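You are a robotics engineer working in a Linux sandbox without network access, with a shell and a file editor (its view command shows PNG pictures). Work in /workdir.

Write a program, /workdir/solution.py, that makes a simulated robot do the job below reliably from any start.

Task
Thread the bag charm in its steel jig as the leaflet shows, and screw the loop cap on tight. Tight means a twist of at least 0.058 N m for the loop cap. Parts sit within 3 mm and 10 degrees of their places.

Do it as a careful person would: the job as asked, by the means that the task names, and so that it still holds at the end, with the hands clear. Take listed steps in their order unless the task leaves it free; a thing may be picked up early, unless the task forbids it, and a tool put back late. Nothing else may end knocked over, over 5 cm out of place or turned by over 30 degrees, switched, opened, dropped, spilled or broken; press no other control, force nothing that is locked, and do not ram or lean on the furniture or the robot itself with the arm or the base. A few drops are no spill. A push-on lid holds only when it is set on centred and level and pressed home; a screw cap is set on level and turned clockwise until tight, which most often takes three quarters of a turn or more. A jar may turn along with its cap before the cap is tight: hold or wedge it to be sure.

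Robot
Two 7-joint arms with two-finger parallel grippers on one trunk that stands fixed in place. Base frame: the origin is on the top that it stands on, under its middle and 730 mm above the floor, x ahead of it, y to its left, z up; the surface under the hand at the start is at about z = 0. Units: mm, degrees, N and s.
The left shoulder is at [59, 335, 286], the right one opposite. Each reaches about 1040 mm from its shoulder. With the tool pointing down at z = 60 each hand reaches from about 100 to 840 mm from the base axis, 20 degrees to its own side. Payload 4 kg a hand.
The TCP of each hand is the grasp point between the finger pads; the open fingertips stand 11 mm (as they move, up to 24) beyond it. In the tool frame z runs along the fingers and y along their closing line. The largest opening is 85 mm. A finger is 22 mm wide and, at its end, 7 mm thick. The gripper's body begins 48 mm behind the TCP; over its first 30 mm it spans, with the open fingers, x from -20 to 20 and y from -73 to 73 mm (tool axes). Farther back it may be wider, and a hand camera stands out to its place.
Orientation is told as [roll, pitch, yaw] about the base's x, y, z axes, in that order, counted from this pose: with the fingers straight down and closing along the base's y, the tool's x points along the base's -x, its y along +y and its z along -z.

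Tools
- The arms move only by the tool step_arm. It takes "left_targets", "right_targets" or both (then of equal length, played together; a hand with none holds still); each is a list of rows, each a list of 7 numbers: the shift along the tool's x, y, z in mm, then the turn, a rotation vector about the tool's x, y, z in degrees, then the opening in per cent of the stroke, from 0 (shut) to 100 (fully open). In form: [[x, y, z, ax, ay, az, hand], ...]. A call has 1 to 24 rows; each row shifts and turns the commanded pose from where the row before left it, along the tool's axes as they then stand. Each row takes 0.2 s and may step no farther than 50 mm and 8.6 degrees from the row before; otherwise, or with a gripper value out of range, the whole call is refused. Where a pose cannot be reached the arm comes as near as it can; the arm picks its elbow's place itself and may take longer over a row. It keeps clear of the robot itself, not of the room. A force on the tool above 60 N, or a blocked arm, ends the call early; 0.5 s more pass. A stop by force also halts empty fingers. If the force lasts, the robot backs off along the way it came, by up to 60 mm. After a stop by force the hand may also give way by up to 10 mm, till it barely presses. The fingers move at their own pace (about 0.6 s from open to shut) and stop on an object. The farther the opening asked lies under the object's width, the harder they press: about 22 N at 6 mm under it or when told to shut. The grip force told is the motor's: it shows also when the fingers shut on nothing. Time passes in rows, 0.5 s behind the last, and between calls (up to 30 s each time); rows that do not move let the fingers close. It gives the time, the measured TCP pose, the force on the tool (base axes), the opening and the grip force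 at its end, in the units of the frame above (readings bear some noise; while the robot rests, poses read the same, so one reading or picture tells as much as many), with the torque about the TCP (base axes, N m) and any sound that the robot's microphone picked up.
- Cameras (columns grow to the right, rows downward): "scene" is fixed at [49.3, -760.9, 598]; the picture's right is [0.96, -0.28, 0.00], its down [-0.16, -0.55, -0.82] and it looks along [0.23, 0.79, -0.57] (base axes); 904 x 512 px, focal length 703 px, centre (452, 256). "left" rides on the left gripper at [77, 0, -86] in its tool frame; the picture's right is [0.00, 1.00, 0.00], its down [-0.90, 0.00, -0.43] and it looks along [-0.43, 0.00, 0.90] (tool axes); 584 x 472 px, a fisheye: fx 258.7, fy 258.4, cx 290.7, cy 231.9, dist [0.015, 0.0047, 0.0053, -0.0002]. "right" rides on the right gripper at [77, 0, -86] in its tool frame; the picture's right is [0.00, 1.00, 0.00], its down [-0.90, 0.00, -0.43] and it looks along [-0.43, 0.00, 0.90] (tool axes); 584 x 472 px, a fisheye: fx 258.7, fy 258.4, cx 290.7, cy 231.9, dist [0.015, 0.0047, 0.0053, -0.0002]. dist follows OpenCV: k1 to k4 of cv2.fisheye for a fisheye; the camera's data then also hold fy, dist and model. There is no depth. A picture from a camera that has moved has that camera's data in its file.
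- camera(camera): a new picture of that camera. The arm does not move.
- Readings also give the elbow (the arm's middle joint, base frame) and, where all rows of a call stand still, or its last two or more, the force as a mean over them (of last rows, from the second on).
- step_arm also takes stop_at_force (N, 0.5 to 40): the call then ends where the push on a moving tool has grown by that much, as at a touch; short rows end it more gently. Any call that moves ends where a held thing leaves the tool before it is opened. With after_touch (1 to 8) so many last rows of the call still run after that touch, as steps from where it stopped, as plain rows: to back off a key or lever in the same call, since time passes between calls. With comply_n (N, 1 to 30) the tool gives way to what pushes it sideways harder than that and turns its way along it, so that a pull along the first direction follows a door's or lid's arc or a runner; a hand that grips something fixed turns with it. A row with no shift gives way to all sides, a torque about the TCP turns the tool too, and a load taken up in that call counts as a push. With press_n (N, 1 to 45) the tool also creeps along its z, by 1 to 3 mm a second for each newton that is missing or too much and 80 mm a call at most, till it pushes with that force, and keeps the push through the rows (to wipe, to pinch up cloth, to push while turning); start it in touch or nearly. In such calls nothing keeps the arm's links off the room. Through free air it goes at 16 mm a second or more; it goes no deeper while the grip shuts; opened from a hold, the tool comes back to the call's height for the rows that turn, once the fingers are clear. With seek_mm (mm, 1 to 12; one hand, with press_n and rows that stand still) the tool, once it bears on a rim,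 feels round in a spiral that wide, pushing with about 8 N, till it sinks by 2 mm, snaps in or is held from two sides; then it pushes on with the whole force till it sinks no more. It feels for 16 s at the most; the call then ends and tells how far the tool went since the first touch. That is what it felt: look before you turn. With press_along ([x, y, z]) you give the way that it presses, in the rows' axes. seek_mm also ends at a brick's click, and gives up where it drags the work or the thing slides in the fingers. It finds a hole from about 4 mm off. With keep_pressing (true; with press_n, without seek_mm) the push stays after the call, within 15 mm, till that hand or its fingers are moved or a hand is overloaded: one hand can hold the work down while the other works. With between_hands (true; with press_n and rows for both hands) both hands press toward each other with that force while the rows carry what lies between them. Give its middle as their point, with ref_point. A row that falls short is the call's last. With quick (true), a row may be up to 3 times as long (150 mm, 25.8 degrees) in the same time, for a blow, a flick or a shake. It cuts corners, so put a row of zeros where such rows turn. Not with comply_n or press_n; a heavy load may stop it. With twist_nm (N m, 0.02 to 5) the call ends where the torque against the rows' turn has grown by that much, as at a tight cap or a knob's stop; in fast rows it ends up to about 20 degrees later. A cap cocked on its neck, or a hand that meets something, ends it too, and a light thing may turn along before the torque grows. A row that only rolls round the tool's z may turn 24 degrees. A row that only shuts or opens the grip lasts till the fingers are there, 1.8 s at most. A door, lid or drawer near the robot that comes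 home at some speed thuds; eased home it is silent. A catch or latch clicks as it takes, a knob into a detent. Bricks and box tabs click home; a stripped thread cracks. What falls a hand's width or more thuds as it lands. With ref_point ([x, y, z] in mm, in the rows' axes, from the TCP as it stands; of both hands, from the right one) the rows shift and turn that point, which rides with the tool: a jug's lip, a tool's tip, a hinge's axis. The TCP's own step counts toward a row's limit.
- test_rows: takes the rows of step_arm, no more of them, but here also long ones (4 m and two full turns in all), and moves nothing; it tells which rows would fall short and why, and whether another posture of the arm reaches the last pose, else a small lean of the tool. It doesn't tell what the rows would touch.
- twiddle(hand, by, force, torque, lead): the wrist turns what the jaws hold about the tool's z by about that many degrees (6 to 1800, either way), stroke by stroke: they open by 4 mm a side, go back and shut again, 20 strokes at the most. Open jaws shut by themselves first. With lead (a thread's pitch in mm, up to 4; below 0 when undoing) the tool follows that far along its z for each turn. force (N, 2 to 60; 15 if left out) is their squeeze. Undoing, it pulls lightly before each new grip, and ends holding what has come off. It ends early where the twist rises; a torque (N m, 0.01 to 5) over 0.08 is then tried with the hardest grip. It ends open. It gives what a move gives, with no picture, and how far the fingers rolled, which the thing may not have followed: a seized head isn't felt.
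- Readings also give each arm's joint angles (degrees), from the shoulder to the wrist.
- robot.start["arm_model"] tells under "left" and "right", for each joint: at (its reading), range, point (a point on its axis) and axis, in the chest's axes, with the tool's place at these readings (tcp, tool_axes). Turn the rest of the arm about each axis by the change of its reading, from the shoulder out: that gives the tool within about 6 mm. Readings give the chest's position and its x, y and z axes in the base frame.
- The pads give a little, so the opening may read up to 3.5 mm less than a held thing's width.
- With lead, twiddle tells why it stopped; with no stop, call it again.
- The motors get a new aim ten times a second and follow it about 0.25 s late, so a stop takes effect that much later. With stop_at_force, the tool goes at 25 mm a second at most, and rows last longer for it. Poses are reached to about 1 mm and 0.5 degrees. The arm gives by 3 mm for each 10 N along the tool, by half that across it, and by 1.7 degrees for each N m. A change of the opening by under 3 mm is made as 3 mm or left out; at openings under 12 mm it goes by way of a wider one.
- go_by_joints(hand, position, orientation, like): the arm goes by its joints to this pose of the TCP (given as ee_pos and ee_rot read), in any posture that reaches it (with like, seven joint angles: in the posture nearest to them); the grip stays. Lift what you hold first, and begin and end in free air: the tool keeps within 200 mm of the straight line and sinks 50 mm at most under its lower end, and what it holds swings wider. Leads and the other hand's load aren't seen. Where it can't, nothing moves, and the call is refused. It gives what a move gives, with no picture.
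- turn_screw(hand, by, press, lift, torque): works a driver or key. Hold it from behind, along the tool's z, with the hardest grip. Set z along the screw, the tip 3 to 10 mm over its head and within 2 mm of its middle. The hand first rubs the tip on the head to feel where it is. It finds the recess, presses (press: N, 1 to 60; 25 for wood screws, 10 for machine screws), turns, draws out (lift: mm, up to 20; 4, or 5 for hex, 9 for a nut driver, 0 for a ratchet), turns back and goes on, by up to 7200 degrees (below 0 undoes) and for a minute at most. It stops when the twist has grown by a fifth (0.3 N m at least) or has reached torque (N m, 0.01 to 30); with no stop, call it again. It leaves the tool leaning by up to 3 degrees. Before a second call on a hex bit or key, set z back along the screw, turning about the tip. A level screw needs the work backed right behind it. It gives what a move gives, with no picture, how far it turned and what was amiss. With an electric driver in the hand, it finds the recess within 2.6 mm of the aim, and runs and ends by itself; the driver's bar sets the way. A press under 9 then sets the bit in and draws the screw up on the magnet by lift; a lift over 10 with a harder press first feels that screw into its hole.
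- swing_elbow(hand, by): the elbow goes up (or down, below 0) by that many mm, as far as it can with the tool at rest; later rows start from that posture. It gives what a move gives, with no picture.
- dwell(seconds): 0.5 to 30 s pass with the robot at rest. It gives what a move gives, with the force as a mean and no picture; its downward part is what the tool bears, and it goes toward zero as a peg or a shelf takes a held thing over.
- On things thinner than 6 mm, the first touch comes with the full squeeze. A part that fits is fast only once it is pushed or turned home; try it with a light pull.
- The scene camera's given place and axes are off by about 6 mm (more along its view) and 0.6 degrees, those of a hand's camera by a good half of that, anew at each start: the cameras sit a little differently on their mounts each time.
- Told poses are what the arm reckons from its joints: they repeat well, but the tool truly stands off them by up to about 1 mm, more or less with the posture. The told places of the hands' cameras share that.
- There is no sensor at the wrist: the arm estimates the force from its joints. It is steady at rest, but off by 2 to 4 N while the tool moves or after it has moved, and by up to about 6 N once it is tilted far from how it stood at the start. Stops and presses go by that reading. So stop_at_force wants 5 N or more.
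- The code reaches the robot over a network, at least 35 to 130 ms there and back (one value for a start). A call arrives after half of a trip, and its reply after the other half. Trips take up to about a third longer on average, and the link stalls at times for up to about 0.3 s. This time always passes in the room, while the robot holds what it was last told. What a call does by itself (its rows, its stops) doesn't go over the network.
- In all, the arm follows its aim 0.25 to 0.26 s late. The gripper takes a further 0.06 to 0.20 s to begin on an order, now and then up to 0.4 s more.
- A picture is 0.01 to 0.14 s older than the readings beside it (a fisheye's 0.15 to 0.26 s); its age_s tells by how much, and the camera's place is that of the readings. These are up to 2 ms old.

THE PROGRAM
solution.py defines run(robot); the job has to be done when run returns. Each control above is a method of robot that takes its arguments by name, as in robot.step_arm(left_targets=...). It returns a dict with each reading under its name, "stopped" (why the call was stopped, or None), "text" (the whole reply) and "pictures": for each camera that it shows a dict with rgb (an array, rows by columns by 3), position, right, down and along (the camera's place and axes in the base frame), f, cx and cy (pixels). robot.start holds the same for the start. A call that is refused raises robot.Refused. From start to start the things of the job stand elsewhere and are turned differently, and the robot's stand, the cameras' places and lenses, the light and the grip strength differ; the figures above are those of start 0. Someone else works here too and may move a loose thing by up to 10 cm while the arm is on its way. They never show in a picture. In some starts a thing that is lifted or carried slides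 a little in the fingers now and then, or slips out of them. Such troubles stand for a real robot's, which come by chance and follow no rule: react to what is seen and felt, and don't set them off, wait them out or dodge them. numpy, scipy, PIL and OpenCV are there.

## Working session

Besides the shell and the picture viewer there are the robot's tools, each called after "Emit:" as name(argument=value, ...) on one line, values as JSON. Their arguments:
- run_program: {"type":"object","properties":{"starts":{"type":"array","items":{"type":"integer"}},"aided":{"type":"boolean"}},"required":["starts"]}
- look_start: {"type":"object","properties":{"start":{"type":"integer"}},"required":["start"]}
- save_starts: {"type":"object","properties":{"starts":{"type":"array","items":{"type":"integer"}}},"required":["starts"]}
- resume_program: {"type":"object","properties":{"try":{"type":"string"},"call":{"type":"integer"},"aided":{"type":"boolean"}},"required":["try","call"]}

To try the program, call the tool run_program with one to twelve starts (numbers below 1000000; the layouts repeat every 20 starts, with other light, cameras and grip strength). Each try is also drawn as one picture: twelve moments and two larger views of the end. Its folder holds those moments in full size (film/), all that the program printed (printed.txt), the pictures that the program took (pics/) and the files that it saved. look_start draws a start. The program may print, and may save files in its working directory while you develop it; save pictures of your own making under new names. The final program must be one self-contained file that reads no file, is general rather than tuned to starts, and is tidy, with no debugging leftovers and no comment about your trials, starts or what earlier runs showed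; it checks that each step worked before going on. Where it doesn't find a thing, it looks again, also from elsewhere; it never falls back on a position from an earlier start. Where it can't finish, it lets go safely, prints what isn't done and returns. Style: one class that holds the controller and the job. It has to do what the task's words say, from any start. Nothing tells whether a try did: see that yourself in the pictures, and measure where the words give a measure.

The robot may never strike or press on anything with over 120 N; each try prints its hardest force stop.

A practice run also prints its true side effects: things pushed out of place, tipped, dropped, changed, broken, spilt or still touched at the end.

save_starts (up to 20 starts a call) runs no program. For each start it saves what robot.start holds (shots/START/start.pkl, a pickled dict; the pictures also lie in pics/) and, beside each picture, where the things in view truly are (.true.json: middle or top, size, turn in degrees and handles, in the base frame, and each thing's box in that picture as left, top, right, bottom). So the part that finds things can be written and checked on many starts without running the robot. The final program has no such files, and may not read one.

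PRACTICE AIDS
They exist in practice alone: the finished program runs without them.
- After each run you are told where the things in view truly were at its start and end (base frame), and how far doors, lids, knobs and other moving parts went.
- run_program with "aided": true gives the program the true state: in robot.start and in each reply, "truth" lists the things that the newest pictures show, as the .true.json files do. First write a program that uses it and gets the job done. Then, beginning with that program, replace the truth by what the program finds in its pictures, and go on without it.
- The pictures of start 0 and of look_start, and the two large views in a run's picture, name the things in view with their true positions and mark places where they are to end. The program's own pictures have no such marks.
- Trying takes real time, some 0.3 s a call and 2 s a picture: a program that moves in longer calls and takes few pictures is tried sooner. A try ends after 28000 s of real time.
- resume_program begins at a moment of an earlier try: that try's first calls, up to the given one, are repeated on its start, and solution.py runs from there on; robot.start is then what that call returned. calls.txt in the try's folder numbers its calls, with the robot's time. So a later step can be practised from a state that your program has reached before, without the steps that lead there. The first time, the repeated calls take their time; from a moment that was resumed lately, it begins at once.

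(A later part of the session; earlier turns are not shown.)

```bash
cd /workdir && cat src/20_sight.py src/21_fit.py
```

```text
    # ------------------------------------------------------------------ cameras

    def snap(self, hand):
        """A picture by a hand's camera at rest, as lightness and two hues, with all that places it."""
        self.state = self.robot.dwell(seconds=0.5)
        picture = self.robot.camera(camera=hand)["pictures"][hand]
        rgb = cv2.GaussianBlur(np.asarray(picture["rgb"], np.float32), (0, 0), 0.6)
        tones = np.log(rgb + 6) @ np.float32([[1 / 3, 1, 0], [1 / 3, -1, 1], [1 / 3, 0, -1]])
        view = Record(hand=hand, tones=tones, eye=np.array(picture["position"]), tool=self.pose(hand),
                      axes=np.stack([picture[key] for key in ("right", "down", "along")], 1), gap=self.gap(hand),
                      focal=np.array([picture["f"], picture["fy"]]), bend=np.array(picture["dist"]),
                      centre=np.array([picture["cx"], picture["cy"]]))
        view.clear = self.clear_pixels(view)
        return view

    def look(self, hand, target, toward, distance, camera_side=(0, 0, 0)):
        """A picture of a target from about the given direction, in a list that is empty if out of reach."""
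        self.park(self.other(hand))
        aside, options = frame(toward, (0.6, 0.8, 0.01)), []
        for off, around in [(0, 0)] + [(off, around) for off in (12, 26) for around in range(0, 360, 60)]:
            sight = -aside @ turn(Z, around) @ turn(Y, off) @ Z
            rolled = frame(sight, (0.6, 0.8, 0.01)) @ turn(Z, np.arange(0, 360, 30.0))
            for slant in (-8.0, 8.0, 24.0):
                for farther in (1.0, 1.35):
                    for axes in rolled @ turn(Y, slant):
                        cost = off / 12 + 5 * farther + 3 * axes[2, 2] - 3 * axes[:, 0] @ camera_side
                        options.append((target - sight * distance * farther - axes @ LENS, axes, cost))
        try:
            self.travel(hand, *self.easiest(hand, *map(np.array, zip(*options))))
        except OutOfReach:
            return []
        return [self.snap(hand)]

    def clear_pixels(self, view):
        """One where a picture shows the room, zero on the lens's rim and on the hand's own fingers."""
        clear = np.zeros(view.tones.shape[:2], np.float32)
        cv2.circle(clear, (clear.shape[1] // 2, clear.shape[0] // 2), clear.shape[1] // 2 - 8, 1, -1)
        half, end = view.gap / 2, self.finger_end(view.gap)
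        sections = [(11.5, half - 0.5, half + 8, end), (11.5, half - 0.5, half + 8, end - 10),
                    (11.5, half - 0.5, half + 20, end - 14), (14, half - 0.5, half + 36, end - 38),
                    (20, half / 2 - 2, half + 45, end - 52), (20, 0, 85, PALM - 20), (45, 0, 85, PALM - 40)]
        blocks = list(zip(sections, sections[1:])) + [((24, 0, 45, PALM + 3), sections[-1])]
        for side in (1, -1):
            for block in blocks:
                corners = np.array([(x, side * y, z) for w, *ys, z in block for x in (w, -w) for y in ys])
                pixels = self.project(view, view.tool[0] + corners @ view.tool[1].T)
                cv2.fillConvexPoly(clear, cv2.convexHull(np.int32(pixels.round())), 0)
        return clear

    def project(self, view, points, lens=None):
        """The pixels that show points of the base frame."""
        lens = self.lens[view.hand] if lens is None else lens
        local = (points - view.eye - view.axes @ lens[:3]) @ (view.axes @ turn(lens[3:6], 1.0))
        aside = np.sqrt(local[..., 0] ** 2 + local[..., 1] ** 2) + 1e-9
        angle = np.minimum(np.arctan2(aside, local[..., 2]), 1.6)
        spread = angle * np.polyval([*view.bend[::-1], 1], angle ** 2)
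        return view.centre + view.focal * local[..., :2] * (spread / aside)[..., None]

    @staticmethod
    def sample(image, pixels):
        return cv2.remap(image, np.float32(pixels), None, cv2.INTER_LINEAR)

    def known_edges(self, view, board):
        """Short pieces of the board's and the fingers' outlines, each with the dark side on its left."""
        x, y, yaw, growth = board
        axes, lines = turn(Z, yaw), []
        corners = (BOARD + (growth, growth, 0)) * [(1, -1, 1), (1, 1, 1), (-1, 1, 1), (-1, -1, 1)]
        eye = (view.eye - self.board.pos) @ self.board.axes
        for first, last in zip(corners, np.roll(corners, -1, 0)):
            outward = unit(np.cross(last - first, Z))
            if eye @ outward < BOARD @ abs(outward) + 10:
                lines.append(np.linspace(first, last, 50)[1:-1] @ axes.T + (x, y, 0))
        half, end = view.gap / 2, self.finger_end(view.gap)
        for first, last in (((11, half + 1, end - 3.8), (11, half + 6, end - 3.8)),
                            ((-7, half + 0.1, end), (4, half + 0.1, end)),
                            ((-11, half, end - 24), (-11, half, end - 6))):
            for side in (1, -1):
                lines.append(view.tool[0] + np.linspace(first, last, 4)[::side] * (1, side, 1) @ view.tool[1].T)
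        return np.concatenate([np.stack([line[:-1], line[1:]], 1) for line in lines])

    def edge_equations(self, view, values, reach):
        """What the known edges in a picture say of the lens and the board, as normal equations."""
        def drawn(values):
            return self.project(view, self.known_edges(view, values[6:]), values)

        ends = drawn(values)
        middles, normals = ends.mean(1), unit(ends[:, 1] - ends[:, 0])[:, ::-1] * (-1, 1)
        steps = np.arange(-reach, reach, 0.1)
        across = np.exp(self.sample(view.tones, middles[:, None] + steps[:, None] * normals[:, None])[..., 0])
        rise = ndimage.gaussian_filter1d(across, 6, order=1)
        offsets = steps[rise.argmax(1)]
        good = (rise.max(1) > 0.8) & (self.sample(view.clear, [middles + (reach + 3) * normals])[0] > 0.9)
        slopes = np.transpose([((drawn(values + step).mean(1) - middles) * normals).sum(1) * 100
                               for step in np.eye(10) / 100])
        on_finger = (np.arange(len(ends)) >= len(ends) - 18)[:, None]
        pose_error = np.hstack([slopes[:, :6] * ~on_finger * (0.4, 0.4, 0.4, 0.08, 0.08, 0.08),
                                slopes[:, :3] * on_finger * 0.25])
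        noise = np.where(good, 0.1 + reach / 20 + offsets ** 2, 1e9)
        weighted = np.linalg.solve(np.diag(noise) + pose_error @ pose_error.T, slopes).T
        return weighted @ np.column_stack([slopes, offsets + slopes @ values])

    def calibrate(self, hand, views):
        """Finds how a hand's camera truly sits, and where the board is, from edges of known shape."""
        guess = np.array([0] * 6 + [*self.board.pos[:2], heading(self.board.axes[:, 0]), -0.3])
        trust = np.array([4, 4, 8, 0.3, 0.3, 0.3, 15, 15, 3, 0.2]) ** -2.0
        self.lens[hand] = guess
        for reach in (22, 22, 14, 14, 8, 8, 5, 4, 3, 3):
            self.equations[hand] = np.column_stack([np.diag(trust), trust * guess])
            self.refine_lens(hand, views, reach)

    def refine_lens(self, hand, views, reach=4):
        self.equations[hand] += sum(self.edge_equations(view, self.lens[hand], reach) for view in views)
        self.lens[hand] = np.linalg.solve(self.equations[hand][:, :-1], self.equations[hand][:, -1])

    # ------------------------------------------------------------------ outlines of things

    @staticmethod
    def strokes(points, faces=(0, 0), radius=0.0, dark=0.0, weight=1.0):
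        """Rows (middle, direction, two face normals, radius, dark inside) for an edge through the points."""
        points = np.asarray(points, float)
        rows = np.zeros((len(points) - 1, 14))
        rows[:, :3], rows[:, 3:6] = (points[1:] + points[:-1]) / 2, np.diff(points, axis=0) * weight
        rows[:, 6:9], rows[:, 9:12] = faces
        rows[:, 12:] = radius, dark
        return rows

    @staticmethod
    def circle(radius, z, count=16):
        return turn(Z, np.linspace(0, 360, count + 1)) @ (radius, 0, z)

    @staticmethod
    def turned(rows, axes):
        return np.column_stack([(rows[:, :12].reshape(-1, 4, 3) @ axes.T).reshape(-1, 12), rows[:, 12:]])

    def tube(self, points, radius, **options):
        return np.concatenate([self.strokes(points[::way], radius=radius, **options) for way in (1, -1)])

    def rim(self, radius, z, face, slope=0.0, **options):
        """A round edge between a face (None for the mantle) and a surface that leans by the slope."""
        rows = self.strokes(self.circle(radius, z, 20), **options)
        outward = unit(rows[:, :3] * (1, 1, 0))
        rows[:, 6:9], rows[:, 9:12] = outward if face is None else face, unit(outward + slope * Z)
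        return rows

    def box(self, half, low, high, step, **options):
        rows = []
        corners = np.array([(1, -1, 0), (1, 1, 0), (-1, 1, 0), (-1, -1, 0)]) * (*half, 0)
        for first, last in zip(corners, np.roll(corners, -1, 0)):
            along = unit(last - first)
            edges = ((first + high * Z, last + high * Z, Z), (first + low * Z, last + low * Z, -Z),
                     (last + low * Z, last + high * Z, along))
            for start, end, face in edges[:3 if high > low else 1]:
                points = np.linspace(start, end, int(np.linalg.norm(end - start) / step) + 2)
                rows.append(self.strokes(points, (np.cross(along, Z), face), **options))
        return np.concatenate(rows)

    def outline(self, name):
        """The edges that a thing can show, in its own frame, with z along its hole."""
        if name == "jig":
            return np.concatenate([self.box((30, 40), BOARD[2], PLATE_TOP, 12),
                                   self.box((9.5, 19.5), PLATE_TOP, JIG_TOP, 8),
                                   self.box((2.1, 11.7), JIG_TOP, JIG_TOP, 5)])
        if name == BAR:
            bare = np.outer(np.linspace(self.filled() + 1, BAR_LENGTH, 20), Z)
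            rows = [self.tube(bare, 1.6), self.rim(1.6, BAR_LENGTH, Z), self.rim(6, COLLAR_TOP, Z)]
            return np.concatenate(rows[:2 if self.threaded else 3])
        part = PARTS[name]
        radius, top = part.width / 2, part.height / 2
        hole = self.strokes(self.circle(2.7, top - 0.3, 12), (Z, Z), dark=1, weight=1.5)
        rows = [self.turned(hole, DOWN)] + [hole] * (part.shape != "cap")
        if part.shape == "ball":
            spokes = Rotation.create_group("I").apply(unit((1, 0.3, 0.1)))
            rows += [self.strokes([-spoke / 2, spoke / 2], radius=radius) for spoke in spokes]
        elif part.shape == "disc":
            rows.append(self.tube(np.outer(np.linspace(-3, 3, 3), Z), radius))
            for end in (1, -1):
                rows += [self.rim(radius, end * (top - 2), None, end), self.rim(radius - 2, end * top, end * Z, end)]
        elif part.shape == "cube":
            rows.append(self.box((radius, radius), -top, top, 4))
            for line in LETTERS[part.letter]:
                drawn = self.tube([(radius, *point) for point in line], 0.7, faces=(X, X), dark=1)
                rows += [self.turned(drawn, axes) for axes in turn(Z, np.arange(0, 360, 90.0))]
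        else:
            rows += [self.tube(np.outer(np.linspace(-6, 4, 5), Z), radius), self.rim(radius - 0.3, 5, Z),
                     self.rim(radius - 0.3, -top, -Z), self.tube(self.circle(5, 0)[:, [0, 2, 1]] + 11.5 * Z, 1.2)]
        return np.concatenate(rows)

    def evidence(self, outline, view, pos, axes, reach=0.6, behind_fingers=True):
        """For many poses, how plainly a picture shows each edge of an outline, and how much each counts."""
        sight = unit(np.einsum("hi,hij->hj", view.eye - pos - axes @ outline[:, :3].mean(0), axes))
        across = np.cross(outline[:, 3:6], sight[:, None])
        length = np.sqrt(np.einsum("hni,hni->hn", across, across)) + 1e-9
        facing = np.maximum(sight @ outline[:, 6:9].T, sight @ outline[:, 9:12].T)
        weight = length * np.clip(1.8 * facing + ~outline[:, 6:9].any(1), 0, 1)
        tones = []
        for side in (-reach, reach):
            points = outline[:, :3] + across * ((outline[:, 12] + side) / length)[..., None]
            pixels = self.project(view, pos[:, None] + points @ np.swapaxes(axes, 1, 2))
            tones.append(self.sample(view.tones, pixels))
        step = (tones[1] - tones[0]) * np.float32([1, 2, 2])
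        contrast = np.where(outline[:, 13] > 0, step[..., 0], np.sqrt(np.einsum("hni,hni->hn", step, step)) - 0.04)
        if behind_fingers:
            weight = weight * self.sample(view.clear, pixels)
        return np.arcsinh(contrast / 0.1), weight

    def match(self, outline, views, pos, axes, reach=0.6, **options):
        """For many poses, how well the pictures bear out an outline."""
        total = count = 0
        for view in views:
            shown, weight = self.evidence(outline, view, pos, axes, reach, **options)
            total, count = total + (shown * weight).sum(1), count + weight.sum(1)
        return total / (count + 10)

    def search(self, score, pos, axes, shifts, turns, rounds=10, scale=1.0):
        """The best pose near the given ones: rounds of ever smaller random shifts and turns (as rows)."""
        pos, axes = np.reshape(pos, (-1, 3)), np.reshape(axes, (-1, 3, 3))
        for index in range(rounds):
            marks = np.concatenate([score(pos[i:i + 300], axes[i:i + 300], 0.5 + 0.7 * scale)
                                    for i in range(0, len(pos), 300)])
            kept = np.argsort(-marks)[:max(40 >> index, 3)]
            if index == rounds - 1:
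                return Record(pos=pos[kept[0]], axes=axes[kept[0]], mark=marks[kept[0]])
            picks = np.resize(kept, max(600 >> index, 150))
            steps = scale * self.random.normal(size=(len(picks), len(shifts) + len(turns)))
            steps *= (self.random.random(steps.shape) < 0.45) & (np.arange(len(picks)) >= len(kept))[:, None]
            pos = pos[picks] + steps[:, :len(shifts)] @ shifts
            axes = turn(steps[:, len(shifts):] @ turns, 1.0) @ axes[picks]
            scale *= 0.75

    def fit_part(self, name, views, near):
        """The pose of a loose part that lies near a place."""
        part, outline, count = PARTS[name], self.outline(name), 3000
        lying = turn(X, 90.0)
        ways_up = {"cube": Rotation.create_group("O").as_matrix(), "disc": [np.eye(3)] * 5 + [lying],
                   "ball": [np.eye(3)], "cap": lying @ turn(Z, np.array([0, 0, 30, 60, 90, 120, 150.0]))}[part.shape]

        def score(pos, axes, reach):
            upright = abs(axes[:, 2])
            skew = {"cube": np.arccos(np.minimum(upright.max(1), 1)), "cap": upright[:, 2]}.get(
                part.shape, np.arccos(np.minimum(upright[:, 2], 1)))
            sunk = np.maximum(self.floor(pos) + part.height / 2 - 1 - pos[:, 2], 0)
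            return self.match(outline, views, pos, axes, reach) - 0.5 * np.minimum(skew, 0.15) - 0.1 * sunk

        pos = near + self.random.normal(size=(count, 3)) * 2.5
        axes = turn(Z, self.random.uniform(0, 360, count)) @ self.random.choice(ways_up, count)
        leaning = np.arange(count) % 4 == 0
        pos[:, 2] = self.floor(pos) + part.height / 2 + leaning * self.random.uniform(0, 6, count)
        axes = turn(self.random.normal(size=(count, 3)) * 30 * leaning[:, None], 1.0) @ axes
        found = self.search(score, pos, axes, np.eye(3), np.eye(3) * 8, rounds=6)
        spun = Rotation.random(1500, random_state=self.random).as_matrix()
        others = {"cube": found.axes @ ways_up, "cap": found.axes @ turn(Z, np.arange(0, 180, 10.0))}.get(part.shape, spun)
        axes = np.concatenate([[found.axes], others, [np.eye(3)]])
        found = self.search(score, np.tile(found.pos, (len(axes), 1)), axes, np.eye(3), np.eye(3) * 10, scale=0.5)
        upright = abs(found.axes[2])
        resting = self.floor(found.pos) + (part.height if upright[2] > 0.9 else part.width) / 2
        if abs(found.pos[2] - resting) < 2 and (upright[2] > 0.99 or upright[2] < 0.1):
            found.pos[2] = resting
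        return found

    def refit(self, name, views, guess, shifts, turns, count=600, **options):
        """The pose that the pictures show near a guess; shifts and turns (as rows) are its usual errors."""
        outline, shifts, turns = self.outline(name), np.array(shifts), np.array(turns)
        per_shift, per_turn = np.linalg.pinv(shifts), np.linalg.pinv(turns)

        def score(pos, axes, reach):
            spin = np.degrees(np.cross(guess.axes.T, np.swapaxes(axes, 1, 2)).sum(1) / 2)
            error = np.hstack([(pos - guess.pos) @ per_shift, spin @ per_turn])
            return self.match(outline, views, pos, axes, reach, **options) - 0.03 * np.log1p(error ** 2).sum(1)

        pos = guess.pos + 2 * self.random.normal(size=(count, len(shifts))) @ shifts
        axes = turn(2 * self.random.normal(size=(count, len(turns))) @ turns, 1.0) @ guess.axes
        return self.search(score, pos, axes, shifts, turns, rounds=9, scale=0.8)
```

```bash
cd /workdir && cat src/22_find.py src/30_plan.py
```

```text
    # ------------------------------------------------------------------ finding things

    def find_board(self, view):
        """The dark rectangle of the board's size in a picture, or None."""
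        cell = 2.5
        grid = np.stack(np.meshgrid(np.arange(40, 700, cell), np.arange(-500, 500, cell), BOARD[2]), -1)[:, :, 0]
        pixels = self.project(view, grid)
        light, seen = self.sample(view.tones, pixels)[..., 0], self.sample(view.clear, pixels) > 0.9
        best, least = None, 45.0
        for darker in (0.3, 0.45, 0.6, 0.8):
            dark = np.uint8(seen & (light < np.percentile(light[seen], 60) - darker))
            dark = cv2.morphologyEx(dark, cv2.MORPH_OPEN, np.ones((9, 9)))
            for outline in cv2.findContours(dark, cv2.RETR_EXTERNAL, cv2.CHAIN_APPROX_SIMPLE)[0]:
                middle, size, yaw = cv2.minAreaRect(outline)
                yaw = (yaw + 90 * (size[0] > size[1]) + 90) % 180 - 90
                misfit = abs(np.sort(size) * cell - 2 * BOARD[:2]).sum()
                if misfit < least:
                    best, least = Record(pos=np.array([*grid[0, 0, :2] + cell * np.array(middle), 0]),
                                         axes=turn(Z, yaw)), misfit
        return best

    def find_leaflet(self, views):
        """The leaning plane behind the board on which the pictures agree best."""
        sheet = np.stack(np.meshgrid(0.0, np.arange(-170, 170, 2.5), np.arange(15, 200, 2.5)), -1)[:, 0]

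        def agreement(leaflet):
            prints = []
            for view in views:
                pixels = self.project(view, leaflet.pos + sheet @ leaflet.axes.T)
                detail = ndimage.gaussian_laplace(self.sample(view.tones, pixels)[..., 0], 2.5)
                prints.append(np.tanh(100 * detail) * ndimage.minimum_filter(self.sample(view.clear, pixels), 15))
            return (np.sum(prints, 0) ** 2).sum() - np.square(prints).sum()

        self.leaflet = max((Record(pos=self.board.pos + self.board.axes[:, 0] * x,
                                   axes=self.board.axes @ turn(Z, yaw) @ turn(Y, 26.5))
                            for x in range(125, 200, 4) for yaw in np.arange(-12, 12.1, 2)), key=agreement)

    def lay_out_map(self):
        """A grid on the table and the board, over all the room where parts may lie."""
        local = np.stack(np.meshgrid(np.arange(-420, 260, CELL), np.arange(-500, 500, CELL), 0.0), -1)[:, :, 0]
        grid = self.board.pos + local @ self.board.axes.T
        grid[..., 2] = self.floor(grid)
        self.map = Record(grid=grid, seen=0.0, marks=dict.fromkeys(HUES, 0.0))

    def learn_table(self, hand, views):
        """Takes the table's hue in a hand's pictures as that camera's white."""
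        grid = self.map.grid
        table = grid[(grid[..., 2] == 0) & (np.linalg.norm(grid - self.board.pos, axis=-1) < 260)][None, ::5]
        hues = [self.sample(view.tones, pixels)[self.sample(view.clear, pixels) > 0.9]
                for view in views for pixels in [self.project(view, table)]]
        self.table_hue[hand] = np.median(np.concatenate(hues), 0)[1:]

    def likeness(self, colour, hand, tones):
        """How near the tones come to a colour, from zero to one."""
        hue, hues = np.array(HUES[colour]), tones[..., 1:] - self.table_hue[hand]
        if colour == "aluminium":
            return np.exp(-(np.linalg.norm(hues - hue, axis=-1) / 0.13) ** 4)
        strength = np.clip(hues @ hue / (hue @ hue), 0.8, 1.2)
        off = np.linalg.norm(hues - strength[..., None] * hue, axis=-1) / (0.04 + 0.12 * np.linalg.norm(hue))
        return np.exp(-off ** 2)

    def remember(self, view):
        """Enters a picture in the map: blobs of each colour, and for grey parts their dark hole."""
        grid = self.map.grid
        pixels, sight = self.project(view, grid + 11 * Z), view.eye - grid
        tones, weight = self.sample(view.tones, pixels), ndimage.minimum_filter(self.sample(view.clear, pixels), 7)
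        weight *= np.minimum(250 ** 2 * sight[..., 2] / np.linalg.norm(sight, axis=-1) ** 3, 1) ** 2
        self.map.seen += weight * (1 - self.map.seen / 2)
        for colour, marks in self.map.marks.items():
            if colour == "aluminium":
                light = self.sample(view.tones, self.project(view, grid + 13 * Z))[..., 0]
                lines = np.ones((1, 5)), np.ones((5, 1)), np.eye(5), np.eye(5)[::-1]
                around = np.min([cv2.morphologyEx(light, cv2.MORPH_CLOSE, np.uint8(line)) for line in lines], 0)
                alike = cv2.GaussianBlur(np.minimum(around - light, 0.4), (0, 0), 1.2) / 0.2
                alike *= self.likeness(colour, view.hand, cv2.blur(tones, (7, 7)))
            else:
                alike = self.likeness(colour, view.hand, tones)
                alike = 1.5 * (cv2.GaussianBlur(alike, (0, 0), 2) - cv2.GaussianBlur(alike, (0, 0), 7))
            self.map.marks[colour] = marks + weight * (np.sqrt(np.maximum(alike, 0)) - marks / 2)

    def forget(self, place):
        """Clears the map where a part has been taken up or laid down."""
        kept = np.linalg.norm((self.map.grid - place)[..., :2], axis=-1) > 18
        self.map.seen *= kept
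        for marks in self.map.marks.values():
            marks *= kept

    def spots(self, colour):
        """The places where the map shows a loose part of a colour, the likeliest first."""
        marks = (self.map.marks[colour] / (self.map.seen + 0.05)) ** 2
        peaks = (marks == ndimage.maximum_filter(marks, 11)) & (marks > 0.05)
        places, marks = self.map.grid[peaks] + 8 * Z, marks[peaks]
        behind = (places - self.leaflet.pos) @ frame(Z, self.leaflet.axes[:, 0])
        marks *= (places[:, 0] > -20) & ((behind[:, 0] < 0) | (abs(behind[:, 1]) > 270))
        marks *= self.distances(places, self.fixtures()).min(1) > 0
        fittings = [(self.jig.pos, (34, 44), 0.15), (self.on_board(HOLDER_AT), (14, 23), 0.15)]
        for middle, reach, share in fittings + [(self.on_board((x, y, 0)), (4, 4), 0.3) for x, y in PINS]:
            marks *= np.where((abs((places - middle) @ self.board.axes)[:, :2] < reach).all(1), share, 1)
        return [Record(pos=places[i], mark=marks[i]) for i in np.argsort(-marks) if marks[i] > 0.05]

    def look_around(self):
        """Pictures of the whole work area by both hands, from different heights and sides."""
        return [view for hand in HANDS for x, y, distance, (ahead, aside) in (
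                    (50, 200, 320, (1, 0)), (-40, 240, 250, (0, -1)), (-50, 0, 230, (0, 1)), (-150, 150, 310, (-1, 0)))
                for view in self.look(hand, self.on_board((x, y * SIDE[hand], 0)), Z, distance,
                                      (ahead, aside * SIDE[hand], 0))]

    def look_closely(self, hand, place):
        """Pictures of a place from three sides, which also go into the map and the lens's fit."""
        self.set_grip(hand, STROKE)
        first = self.random.uniform(-15, 15) + 180 * (place[0] > 250)
        views = [view for way in turn(Z, first + np.array([-120, 0, 120]))
                 for view in self.look(hand, place, way @ (0.6, 0, 0.8), 150)]
        for view in views:
            self.refine_lens(hand, [view])
            self.remember(view)
        return views

    def shows(self, name, views, found):
        """Whether a fitted outline is plain to see, and filled with the part's colour."""
        inside = found.pos + 5 * Rotation.create_group("I").apply(unit((1, 0.3, 0.1)))[None]
        alike = [self.likeness(PARTS[name].colour, view.hand, self.sample(view.tones, self.project(view, inside)))
                 for view in views]
        found.alike = np.mean(alike)
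        return found.mark > 0.7 and np.mean(alike) > 0.1

    def likeliest_place(self, name, least, tried):
        """The best spot on the map for a part that has not been tried yet, or None."""
        def promise(spot):
            known = [other for other, place in self.last_seen.items() if np.linalg.norm(spot.pos - place) < 15]
            return spot.mark * (3 if name in known else 0.3 if LOOK_ALIKES.get(name) in known else 1)

        spots = [spot for spot in self.spots(PARTS[name].colour)
                 if promise(spot) > least and all(np.linalg.norm(spot.pos - place) > 10 for place in tried)]
        return max(spots, key=promise).pos if spots else None

    def locate(self, name):
        """The pose of a loose part, and the hand that has seen it."""
        for least in (0.25, 0.12, 0.05):
            tried = []
            while len(tried) < 6 and (place := self.likeliest_place(name, least, tried)) is not None:
                tried.append(place)
                hand = "left" if place[1] > 0 else "right"
                views = self.look_closely(hand, place)
                near = [spot.pos for spot in self.spots(PARTS[name].colour) if np.linalg.norm(spot.pos - place) < 15]
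                if near and len(views) > 1:
                    fits = {kind: self.fit_part(kind, views, near[0]) for kind in (name, LOOK_ALIKES.get(name)) if kind}
                    kind = max(fits, key=lambda kind: fits[kind].mark)
                    if self.shows(kind, views, fits[kind]):
                        self.last_seen[kind] = fits[kind].pos
                        if kind == name:
                            return fits[kind], hand
            for view in self.look_around():
                self.remember(view)
        raise Lost(f"the {name} is nowhere to be seen")

    # ------------------------------------------------------------------ planning grasps

    def floor(self, pos):
        """The height of what a part at this place lies on."""
        on_board = (abs((pos - self.board.pos) @ self.board.axes)[..., :2] < BOARD[:2]).all(-1)
        on_plate = (abs((pos - self.jig.pos) @ self.jig.axes)[..., :2] < (30, 40)).all(-1)
        return np.where(on_plate, PLATE_TOP, np.where(on_board, BOARD[2], 0.0))

    def clutter(self, but):
        """The places of all loose parts on the map but the one at the given place."""
        places = [spot.pos for colour in HUES for spot in self.spots(colour)
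                  if spot.mark > 0.2 and np.linalg.norm(spot.pos - but) > 13]
        return np.array(places + [-1000 * Z])

    def closing_lines(self, part, thing):
        """The lines along which the fingers can close on a part, each with the part's width there."""
        axis = thing.axes[:, 2]
        if part.shape == "cube":
            lines = [sign * thing.axes[:, i] for i in (0, 1) for sign in (1, -1) if abs(thing.axes[2, i]) < 0.75]
        elif abs(axis[2]) > 0.97:
            lines = (thing.axes @ turn(Z, np.arange(0, 360, 15.0)))[:, :, 0]
        else:
            lines = turn(axis, np.array([0, 180, 20, -20, 160, 200.0])) @ unit(np.cross(axis, Z))
        by_its_ends = part.shape != "cap" and abs(axis[2]) < 0.5
        return [(line, part.width) for line in lines] + [(axis, part.height), (-axis, part.height)] * int(by_its_ends)

    def grasps(self, name, thing):
        """The ways to take a part with the fingers clear of all else; seat is the part's place in the tool."""
        part, found = PARTS[name], []
        rise = np.clip(thing.pos[2] - self.floor(thing.pos), 5.0, 9.0) - 1.8
        for line, width in self.closing_lines(part, thing):
            plumb = unit(line * line[2] - Z)
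            for pitch in (0.0, 7.0, -7.0, 15.0, -15.0, 30.0, -30.0, 45.0, -45.0, 55.0, -55.0):
                axes = frame(plumb, np.cross(line, plumb)) @ turn(Y, pitch)
                sin, cos = np.sin(np.radians(abs(pitch))), np.cos(np.radians(pitch))
                inward = 6 * max(1 - abs(pitch) / 45, 0)
                for less, aside, spare in product((0.0, 1.5, 3.0), (0.0, 7.0, -7.0)[:1 if pitch else 3], (16.0, 6.0)):
                    depth = (rise - less - inward * sin) / (sin + cos)
                    across = (PAD_HALF - depth - inward) * -np.sign(axes[2, 0]) if pitch else aside
                    seat = np.array([across, 0.0, PAD_END - depth])
                    cost = abs(pitch) / 20 + less / 1.5 + abs(aside) / 7 + (16 - spare) / 8 + 6 * abs(line[2])
                    if depth >= (2.5 if part.shape == "ball" else 1.0):
                        found.append(Record(pos=thing.pos - axes @ seat, axes=axes, seat=seat, cost=cost,
                                            width=width, gap=width + spare))
        balls = {(width, gap): np.concatenate([self.finger_balls(gap + 1), self.finger_balls(width)])
                 for width, gap in {(grasp.width, grasp.gap) for grasp in found}}
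        swept = np.concatenate([self.carried(balls[grasp.width, grasp.gap], grasp.pos, grasp.axes) for grasp in found])
        room = self.clearance(HANDS[0], swept)[:, :-1].min(1)
        loose = np.min([(np.linalg.norm(swept[..., :3] - place, axis=2) - swept[..., 3]).min(1)
                        for place in self.clutter(thing.pos + 5 * (name == CAP) * thing.axes[:, 2])], 0)
        for grasp, distance in zip(found, loose):
            grasp.cost += max(15 - distance, 0) ** 2 / 4
        return [grasp for grasp, free in zip(found, room) if free > 1.2]

    def seat_on_bar(self, name):
        """Where the next part's middle belongs."""
        return self.jig.pos + Z * (SLOT_FLOOR + self.filled() + PARTS[name].height / 2)

    def best_delivery(self, hand, name, held):
        """The cost and tool axes of the best way down the bar for a part with this pose in the tool."""
        part = PARTS[name]
        yaws = np.arange(0, 360, 90.0 if part.shape == "cube" else 10.0)
        goals = self.jig.axes @ turn(Z, yaws)
        cost = (((yaws - LOOP_YAW + 90) % 180 - 90) / 15) ** 2 * (name == CAP)
        if part.shape in ("ball", "disc") or part.letter == "O":
            goals, cost = np.concatenate([goals, goals @ DOWN]), np.tile(cost, 2)
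        axes = goals @ held.axes.T
        cost = np.minimum(cost, 6) + (np.degrees(np.arccos(np.clip(-axes[:, 2, 2], -1, 1))) / 35) ** 2
        axes, cost = axes[axes[:, 2, 2] < -0.3], cost[axes[:, 2, 2] < -0.3]
        if not len(axes):
            return np.inf, None
        for centre in (self.jig.pos + (SLOT_FLOOR + BAR_LENGTH + 35) * Z, self.seat_on_bar(name)):
            cost += self.rate_poses(hand, centre - axes @ held.pos, axes, part.width + 16, with_bar=False) / 2
        return cost.min(), axes[cost.argmin()]

    def plan_pick(self, name, thing, hands, whim):
        """The grasp that is best for both taking a part and threading it; whim varies the choice."""
        grasps, plans = self.grasps(name, thing), [Record(cost=np.inf)]
        pos, axes = np.array([grasp.pos for grasp in grasps]), np.array([grasp.axes for grasp in grasps])
        for hand in hands if grasps else ():
            reach = np.max([self.rate_poses(hand, place, axes, PARTS[name].width + 16, fingers=False)
                            for place in (pos, pos - 35 * axes[:, :, 2], pos + 25 * Z)], axis=0)
            deliveries = {}
            for grasp, cost in zip(grasps, reach):
                if np.isfinite(cost):
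                    held = Record(pos=grasp.seat, axes=grasp.axes.T @ thing.axes)
                    key = tuple(np.round(held.axes[:, 2] * 12))
                    if key not in deliveries:
                        deliveries[key] = min(self.best_delivery(hand, name, held)[0], DETOUR)
                    cost += grasp.cost + deliveries[key] + whim * self.random.random()
                    plans.append(Record(**{**vars(grasp), "cost": cost}, hand=hand))
        return min(plans, key=lambda plan: plan.cost)

    def plan_set_down(self, hand, name, held):
        """The tool pose that lays a held part on a free place, upright or else handy for the next grasp."""
        part = PARTS[name]
        places = self.map.grid[::15, ::15].reshape(-1, 3)
        local = abs((places - self.board.pos) @ self.board.axes)[:, :2]
        free = (abs((local - BOARD[:2]).max(1)) > 28) & (local < (200, 290)).all(1)
        free &= self.distances(places + 40 * Z, self.obstacles(True)).min(1) > 39
        free &= np.linalg.norm(places[:, None] - self.clutter(1000 * Z), axis=2).min(1) > 55
        places = sorted(places[free], key=lambda place: np.linalg.norm(place - self.on_board((-30, 215 * SIDE[hand], 0))))
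        lying = turn(X, 90.0) @ turn(Z, np.arange(0, 360, 30.0))
        ways_up = {"cube": Rotation.create_group("O").as_matrix(), "cap": lying}.get(part.shape, [np.eye(3), DOWN, *lying])
        tips, options = self.finger_balls(self.gap(hand)), []
        for way_up, yaw in product(ways_up, range(0, 90 if part.shape == "cube" else 360, 30)):
            goal = turn(Z, float(yaw)) @ way_up
            axes, top = goal @ held.axes.T, goal[:, 2]
            if part.shape in ("ball", "disc") or part.letter == "O":
                top = top * np.sign(top @ (0, SIDE[hand], 1))
            rest = (part.height if abs(top[2]) > 0.5 else part.width) / 2
            hanging = (tips[:, 3] - (tips[:, :3] - held.pos) @ axes[2]).max() + 1.5
            cost = -12 * top[2] - 5 * top[1] * SIDE[hand] + 3 * axes[2, 2] + max(hanging - rest, 0) / 3
            if axes[2, 2] < -0.4:
                options += [(place + max(rest + 0.5, hanging) * Z - axes @ held.pos, axes, cost + rank / 3)
                            for rank, place in enumerate(places[:12])]
        if options:
            pos, axes, cost = map(np.array, zip(*options))
            cost += self.rate_poses(hand, pos, axes, part.width + 16, fingers=False)
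            if np.isfinite(cost.min()):
                return pos[cost.argmin()], axes[cost.argmin()]
        raise Failed(f"no place to lay the {name} down")
```

```bash
cd /workdir && cat src/40_job.py src/50_run.py
```

```text
    # ------------------------------------------------------------------ the job

    def __init__(self, robot):
        self.robot, self.state = robot, robot.start
        self.random = np.random.default_rng(0)
        self.read_arms()
        self.aim = {hand: self.pose(hand) for hand in HANDS}
        self.opening = dict.fromkeys(HANDS, STROKE)
        self.load = dict.fromkeys(HANDS, EMPTY)
        self.lens = dict.fromkeys(HANDS, np.zeros(6))
        self.equations, self.table_hue, self.last_seen, self.threaded = {}, {}, {}, []
        self.board = self.jig = self.bar = self.leaflet = self.map = None

    def survey(self):
        """Finds the board, the leaflet and the jig, fits both cameras and maps the loose parts."""
        for hand in HANDS:
            self.park(hand)
        views = [self.snap(hand) for hand in HANDS]
        self.board = next(filter(None, map(self.find_board, views)), None)
        for hand in HANDS:
            if not self.board:
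                views += self.look(hand, 290 * X, Z, 480)
                self.board = self.find_board(views[-1])
        if not self.board:
            raise Lost("the work board is nowhere to be seen")
        self.find_leaflet(views)
        self.bar = Record(pos=self.on_board(HOLDER_AT + BOARD[2] * Z), axes=self.board.axes)
        views += self.look_around()
        own = {hand: [view for view in views if view.hand == hand] for hand in HANDS}
        for hand in HANDS:
            self.calibrate(hand, own[hand])
        x, y, yaw = np.mean([self.lens[hand][6:9] for hand in HANDS], 0)
        self.board = Record(pos=np.array([x, y, 0]), axes=turn(Z, yaw))
        self.jig = self.refit("jig", views[2:], Record(pos=self.on_board(JIG_AT), axes=self.board.axes),
                              [2 * X, 2 * Y], [3 * Z])
        if self.jig.mark < 0.8:
            raise Lost("the jig is not on the work board")
        self.lay_out_map()
        for hand in HANDS:
            self.learn_table(hand, own[hand])
        for view in views:
            self.remember(view)

    def sight_bar(self, hand, pos, axes):
        """Pictures from both sides of a tool pose; the tool ends at that pose."""
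        views = []
        for side in (1, -1):
            reaches = np.array([65.0, 45.0, 25.0, 0.0])
            self.travel(hand, *self.easiest(hand, pos + side * np.outer(reaches, axes[:, 1]), [axes] * 4, -reaches / 10))
            views.append(self.snap(hand))
        self.travel(hand, pos, axes)
        return views

    def fit_bar(self, views, foot):
        return self.refit(BAR, views, Record(pos=foot, axes=self.jig.axes), [0.1 * X, 0.1 * Y], [0.6 * X, 0.8 * Y])

    def fit_jig(self, views):
        found = self.refit("jig", views, self.jig, [0.7 * X, 0.7 * Y], [Z])
        if found.mark > 1.1:
            self.jig = found

    def keep_hold(self, hand):
        if self.gap(hand) < 1.5:
            raise Failed("the part has slipped from the fingers")

    def feel_in(self, hand, pos, depth, play, doubt):
        """Lowers the held thing from over the tool place at which it meets its mate, and tries round about
        until it sinks in. Play is how far off it may be, doubt how far off it likely is along the tool's x and y."""
        cell = play / 3
        offsets = cell * np.stack(np.meshgrid(*[np.arange(-16, 17)] * 2, 0), -1)[:, :, 0]
        level = frame(Z, np.cross(self.aim[hand][1][:, 1], Z))
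        chance = (1 + (((offsets @ level)[..., :2] / doubt) ** 2).sum(-1)) ** -2
        rim, lag = pos[2], np.zeros(3)
        for _ in range(12):
            offset = offsets.reshape(-1, 3)[ndimage.gaussian_filter(chance, 1.7, mode="constant").argmax()]
            self.slide(hand, np.array([*(pos + offset - lag)[:2], rim + 5]), step=5)
            self.shift(hand, -(depth + 9) * Z, step=1, stop_at_force=6)
            self.keep_hold(hand)
            reached = self.pose(hand)[0]
            if reached[2] < rim - depth:
                return
            if reached[2] > rim + depth / 2:
                chance, rim = np.sqrt(chance), reached[2]
            lag = (lag + reached - self.aim[hand][0]) / 2
            chance *= 1 - 0.95 * np.exp(-(np.linalg.norm((offsets + pos - reached)[..., :2], axis=-1) / play) ** 4)
            self.slide(hand, np.array([*self.aim[hand][0][:2], rim + 5]), step=5)
        raise Failed("it does not go in")

    def stand_bar(self):
        """Takes the bar from its holder by the tip and stands its tag in the jig's slot."""
        foot, grip = self.on_board(HOLDER_AT + BOARD[2] * Z), (BAR_LENGTH - 6) * Z
        places = [base + grip + lift * Z for base in (foot, self.jig.pos + SLOT_FLOOR * Z) for lift in (0, 50)]
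        hand, axes = min(product(HANDS, self.board.axes @ turn(Z, np.array([90.0, -90.0])) @ DOWN),
                         key=lambda way: self.rate_poses(way[0], places, [way[1]] * 4, 30, with_bar=False).sum())
        self.park(self.other(hand))
        self.set_grip(hand, 40)
        self.fit_jig(self.sight_bar(hand, self.jig.pos + 100 * Z, axes))
        self.bar = self.fit_bar(self.sight_bar(hand, places[1], axes), foot)
        if self.bar.mark < 0.6:
            raise Lost("the bar is not in its holder")
        if not self.slide(hand, foot + self.bar.axes @ grip * (0, 1, 1), stop_at_force=8):
            raise Failed("something is in the way of the fingers")
        self.set_grip(hand, 0)
        self.keep_hold(hand)
        hanging = (self.bar.pos - self.pose(hand)[0]) @ axes
        self.shift(hand, 45 * Z, step=6)
        self.bar = None
        axes = self.jig.axes @ self.board.axes.T @ axes
        mouth = self.jig.pos + JIG_TOP * Z - axes @ hanging
        self.slide(hand, mouth + 17 * Z, axes, step=15)
        self.keep_hold(hand)
        self.feel_in(hand, mouth, 6.0, 0.8, (0.8, 0.8))
        self.slide(hand, mouth - (JIG_TOP - SLOT_FLOOR + 4) * Z, step=1.5, stop_at_force=6)
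        self.set_grip(hand, 40)
        self.shift(hand, 50 * Z)
        self.bar = Record(pos=self.jig.pos + SLOT_FLOOR * Z, axes=self.jig.axes)
        if self.fit_bar([self.snap(hand)], self.bar.pos).mark < 0.6:
            raise Lost("the bar does not stand in the jig")

    def pick(self, name, whim):
        """Takes up a loose part. Gives the hand and the part's pose in the tool."""
        thing, hand = self.locate(name)
        grasp = self.plan_pick(name, thing, [hand], whim)
        if grasp.cost > 3:
            self.park(hand)
            grasp = self.plan_pick(name, thing, HANDS, whim)
        if np.isinf(grasp.cost):
            raise Failed("there is no room for the fingers")
        hand, axes = grasp.hand, grasp.axes
        self.set_grip(hand, grasp.gap)
        self.travel(hand, grasp.pos - 30 * axes[:, 2], axes)
        view = self.snap(hand)
        seen = self.refit(name, [view], thing, [0.5 * X, 0.5 * Y], [1.5 * Z], behind_fingers=False)
        if seen.mark < 0.75 or np.linalg.norm(seen.pos - thing.pos) > 3:
            self.remember(view)
            raise Failed("it no longer lies where it was seen")
        goal = seen.pos - axes @ grasp.seat
        self.slide(hand, goal - 20 * axes[:, 2])
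        self.slide(hand, goal, step=3, stop_at_force=8)
        if np.linalg.norm(self.pose(hand)[0] - goal) > 2.5:
            raise Failed("something is in the way of the fingers")
        self.set_grip(hand, 0)
        if not -3.5 < self.gap(hand) - grasp.width < 2:
            raise Failed("the fingers have not closed on it squarely")
        pos, axes = self.pose(hand)
        held = Record(pos=(seen.pos - pos) @ axes * (1, 0, 1), axes=grasp.axes.T @ thing.axes)
        self.load[hand] = np.array([[*held.pos, 12]])
        self.shift(hand, 25 * Z)
        self.keep_hold(hand)
        self.forget(seen.pos)
        return hand, held

    def fit_held(self, name, views, held):
        """How a part sits in the fingers, by pictures from that hand."""
        pos, axes = views[0].tool
        views = [Record(**{**vars(views[0]), "tones": view.tones}) for view in views]
        turns = [5 * axes[:, 1]] + [4 * axes[:, 0], 4 * axes[:, 2]] * (PARTS[name].shape == "ball")
        found = self.refit(name, views, Record(pos=pos + axes @ held.pos, axes=axes @ held.axes),
                           [0.6 * axes[:, 0], 0.5 * axes[:, 2]], turns, behind_fingers=False)
        return Record(pos=(found.pos - pos) @ axes, axes=axes.T @ found.axes, mark=found.mark)

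    def set_down(self, hand, name, held):
        pos, axes = self.plan_set_down(hand, name, held)
        self.travel(hand, pos + 25 * Z, axes)
        self.slide(hand, pos, step=3, stop_at_force=6)
        self.let_go(hand)
        self.last_seen[name] = pos + axes @ held.pos
        self.forget(self.last_seen[name])
        self.remember(self.snap(hand))

    def let_go(self, hand):
        """Opens the fingers and draws them back."""
        self.set_grip(hand, min(self.gap(hand) + 14, STROKE))
        self.load[hand] = EMPTY
        self.shift(hand, -35 * self.aim[hand][1][:, 2])

    def deliver(self, hand, name, held):
        """Brings a held part over the bar's tip, down to its seat, and lets it go there."""
        part = PARTS[name]
        axes = self.best_delivery(hand, name, held)[1]
        high = self.jig.pos + (SLOT_FLOOR + BAR_LENGTH + 33) * Z
        views = self.sight_bar(hand, high - axes @ held.pos, axes)
        self.keep_hold(hand)
        self.fit_jig(views)
        bar = self.fit_bar(views, self.jig.pos + SLOT_FLOOR * Z)
        held = self.fit_held(name, views, held)
        hole = axes @ held.axes[:, 2]
        slant = np.degrees(np.cross(hole * np.sign(hole[2]), Z))
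        if np.linalg.norm(slant) > 6:
            axes = turn(slant, 1.0) @ axes
            self.slide(hand, high - axes @ held.pos, axes)
        tip = bar.pos + BAR_LENGTH * bar.axes[:, 2]
        self.feel_in(hand, tip + part.height / 2 * Z - axes @ held.pos, 2.8 if name == CAP else 5.0, 1.3, (1.3, 0.8))
        upright = -axes[2, 2]
        place = self.seat_on_bar(name) + (1 + 7 * np.sqrt(1 - upright ** 2)) * Z
        place[2] = max(place[2], tip[2] - (held.pos[2] - PALM - 3) / upright)
        if name == CAP:
            place[2] = (self.aim[hand][0] + axes @ held.pos)[2]
        for _ in range(3):
            if self.slide(hand, place - axes @ held.pos, step=4, stop_at_force=8):
                break
        self.set_grip(hand, part.width + 14)
        self.load[hand] = EMPTY
        self.slide(hand, high + 5 * Z - axes @ held.pos)

    def seated(self, hand, name):
        """Whether a part is seen at its seat on the bar."""
        views = [self.snap(hand)]
        guess = Record(pos=self.seat_on_bar(name) + 3 * (name == CAP) * Z, axes=self.jig.axes)
        found = self.refit(name, views, guess, [0.8 * X, 0.8 * Y, 0.3 * Z], [(40 if name == CAP else 5) * Z],
                           behind_fingers=False)
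        return self.shows(name, views, found)

    def thread(self, name):
        """Puts the next part on the bar, trying anew after each mishap."""
        for attempt in range(8):
            try:
                hand, held = self.pick(name, whim=attempt / 2)
                if self.best_delivery(hand, name, held)[0] > DETOUR:
                    self.set_down(hand, name, held)
                    continue
                try:
                    self.deliver(hand, name, held)
                except Failed:
                    self.keep_hold(hand)
                    self.shift(hand, 20 * Z)
                    self.set_down(hand, name, held)
                    raise
                if self.seated(hand, name):
                    self.threaded.append(name)
                    return
                raise Failed("it is not on the bar")
            except Failed as mishap:
                print(f"{name}: {mishap}")
                self.clear_hands()
        raise Failed(f"the {name} could not be threaded")

    def clear_hands(self):
        for hand in HANDS:
            if self.pose(hand)[0][2] < 200:
                self.let_go(hand)
            self.load[hand] = EMPTY

    def hold_jig(self, hand):
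        """Presses the jig's plate straight down with shut fingers, from the hand's own side."""
        axes = np.array([turn(Z, swing * SIDE[hand]) @ turn(Y, lean) @ turn(Z, roll) @ DOWN
                         for swing in range(30, 130, 10) for lean, roll in ((62.0, 0.0), (50.0, 90.0), (50.0, 270.0))])
        pos = self.jig.pos + self.jig.axes @ (15, 27 * SIDE[hand], PLATE_TOP + 9) - PAD_END * axes[:, :, 2]
        cost = self.rate_poses(hand, pos - 5 * Z, axes, 0, fingers=False) + 2 * abs(axes[:, 2, 1])
        self.set_grip(hand, 3)
        self.travel(hand, *self.easiest(hand, pos + 18 * Z, axes, cost))
        self.shift(hand, -8 * Z, step=2)
        free = self.feel(hand)[:3]
        self.shift(hand, -18 * Z, step=1, stop_at_force=6)
        for _ in range(8):
            excess = self.feel(hand)[:3] - free - 15 * Z
            if np.linalg.norm(excess * (1, 1, 0.5)) < 1.5:
                break
            self.shift(hand, 0.3 * excess, step=1)
        if excess[2] < -8:
            raise Failed("the fingers have not met the jig")

    def over_cap(self, hand, loop_yaw, swing):
        """Takes the open fingers to both sides of the cap, from where the wrist can turn clockwise by the swing."""
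        above = [self.jig.pos + (CAP_GRIP + 40) * Z] * 2
        axes = self.jig.axes @ turn(Z, loop_yaw + np.array([0, 180.0])) @ DOWN
        midway = self.postures(hand, above, axes)[0][:, 6] + SIDE[hand] * swing / 2
        self.set_grip(hand, 34)
        pos, axes = self.easiest(hand, above, axes, abs(midway) / 10)
        self.travel(hand, pos, axes)
        return axes

    def see_cap(self, hand):
        """The yaw of the cap's loop against the jig, and how far the cap leans off the jig's middle."""
        guess = Record(pos=self.jig.pos + (SLOT_FLOOR + BAR_LENGTH - 0.5) * Z, axes=self.jig.axes)
        cap = self.refit(CAP, [self.snap(hand)], guess, [2 * X, Y, 0.3 * Z], [40 * Z], count=3000, behind_fingers=False)
        if cap.mark < 0.7:
            raise Failed("the cap is not on the bar")
        return heading(cap.axes[:, 0] @ self.jig.axes), (cap.pos - self.jig.pos) @ self.jig.axes[:, 0]

    def spin_cap(self, hand):
        """Runs the cap down its thread by its body, until it resists or no longer follows the fingers."""
        axes, grip, last = self.over_cap(hand, 90, 135), self.jig.pos + CAP_GRIP * Z, None
        self.slide(hand, grip, step=4, stop_at_force=8)
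        for stroke in range(20):
            self.state = self.robot.twiddle(hand=hand, by=135, lead=PITCH, torque=0.07)
            resists = "twist" in (self.state["stopped"] or "")
            self.hop(hand, grip, axes, self.postures(hand, grip, axes)[0][0])
            yaw = self.see_cap(hand)[0] if resists or stroke >= 10 else None
            if last is not None and abs((yaw - last + 90) % 180 - 90) < 15 or resists and stroke >= 10:
                self.shift(hand, 40 * Z)
                return yaw
            last = yaw
        raise Failed("the cap does not take its thread")

    def tighten_cap(self):
        """Screws the cap down, then gives it the last twist by its loop while the other hand holds the jig."""
        hand = "left" if self.jig.pos[1] > 0 else "right"
        holder = self.other(hand)
        self.park(holder)
        yaw = self.spin_cap(hand)
        self.park(hand)
        self.hold_jig(holder)
        axes = self.over_cap(hand, yaw, 90)
        self.fit_jig([self.snap(hand)])
        loop = self.jig.pos + LOOP_GRIP * Z
        self.slide(hand, loop, step=4, stop_at_force=8)
        self.set_grip(hand, 0)
        if not 2 < self.gap(hand) < 9:
            raise Failed("the fingers have missed the cap's loop")
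        slack, thickness = self.feel(hand)[5], self.gap(hand)
        in_line = (yaw - 90) % 180
        for angle in np.arange(in_line if 25 < in_line < 60 else 35, 100, 12):
            self.slide(hand, loop, turn(Z, -angle) @ axes)
            if self.feel(hand)[5] - slack > TIGHT + 0.02 or self.gap(hand) > thickness + 0.7:
                break
        else:
            raise Failed("the cap does not get tight")
        self.slide(hand, loop, turn(Z, 4 - angle) @ axes)
        self.let_go(hand)
        self.shift(holder, 20 * Z)
        self.park(hand)
        self.park(holder)
        self.straighten_bar(hand)

    def straighten_bar(self, hand):
        """The tag has play in its slot: sets the bar upright by shutting the fingers round the cap."""
        for _ in range(4):
            self.over_cap(hand, 90, 0)
            self.fit_jig([self.snap(hand)])
            lean = self.see_cap(hand)[1]
            if abs(lean) < 1.8:
                return
            self.slide(hand, self.jig.pos + self.jig.axes @ (-0.15 * lean, 0, CAP_GRIP), step=4, stop_at_force=8)
            self.set_grip(hand, PARTS[CAP].width + 1)
            self.let_go(hand)

    def work(self):
        try:
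            self.survey()
            self.stand_bar()
            for name in PARTS:
                self.thread(name)
            self.tighten_cap()
            print("The charm is threaded and its cap is tight.")
        except (Failed, Lost, self.robot.Refused) as problem:
            print(f"Not done: {problem}. On the bar: {', '.join(self.threaded) or 'nothing'}.")
            self.clear_hands()
        for hand in sorted(HANDS, key=lambda hand: -self.pose(hand)[0][2]):
            self.park(hand)


def run(robot):
    CharmJob(robot).work()
```

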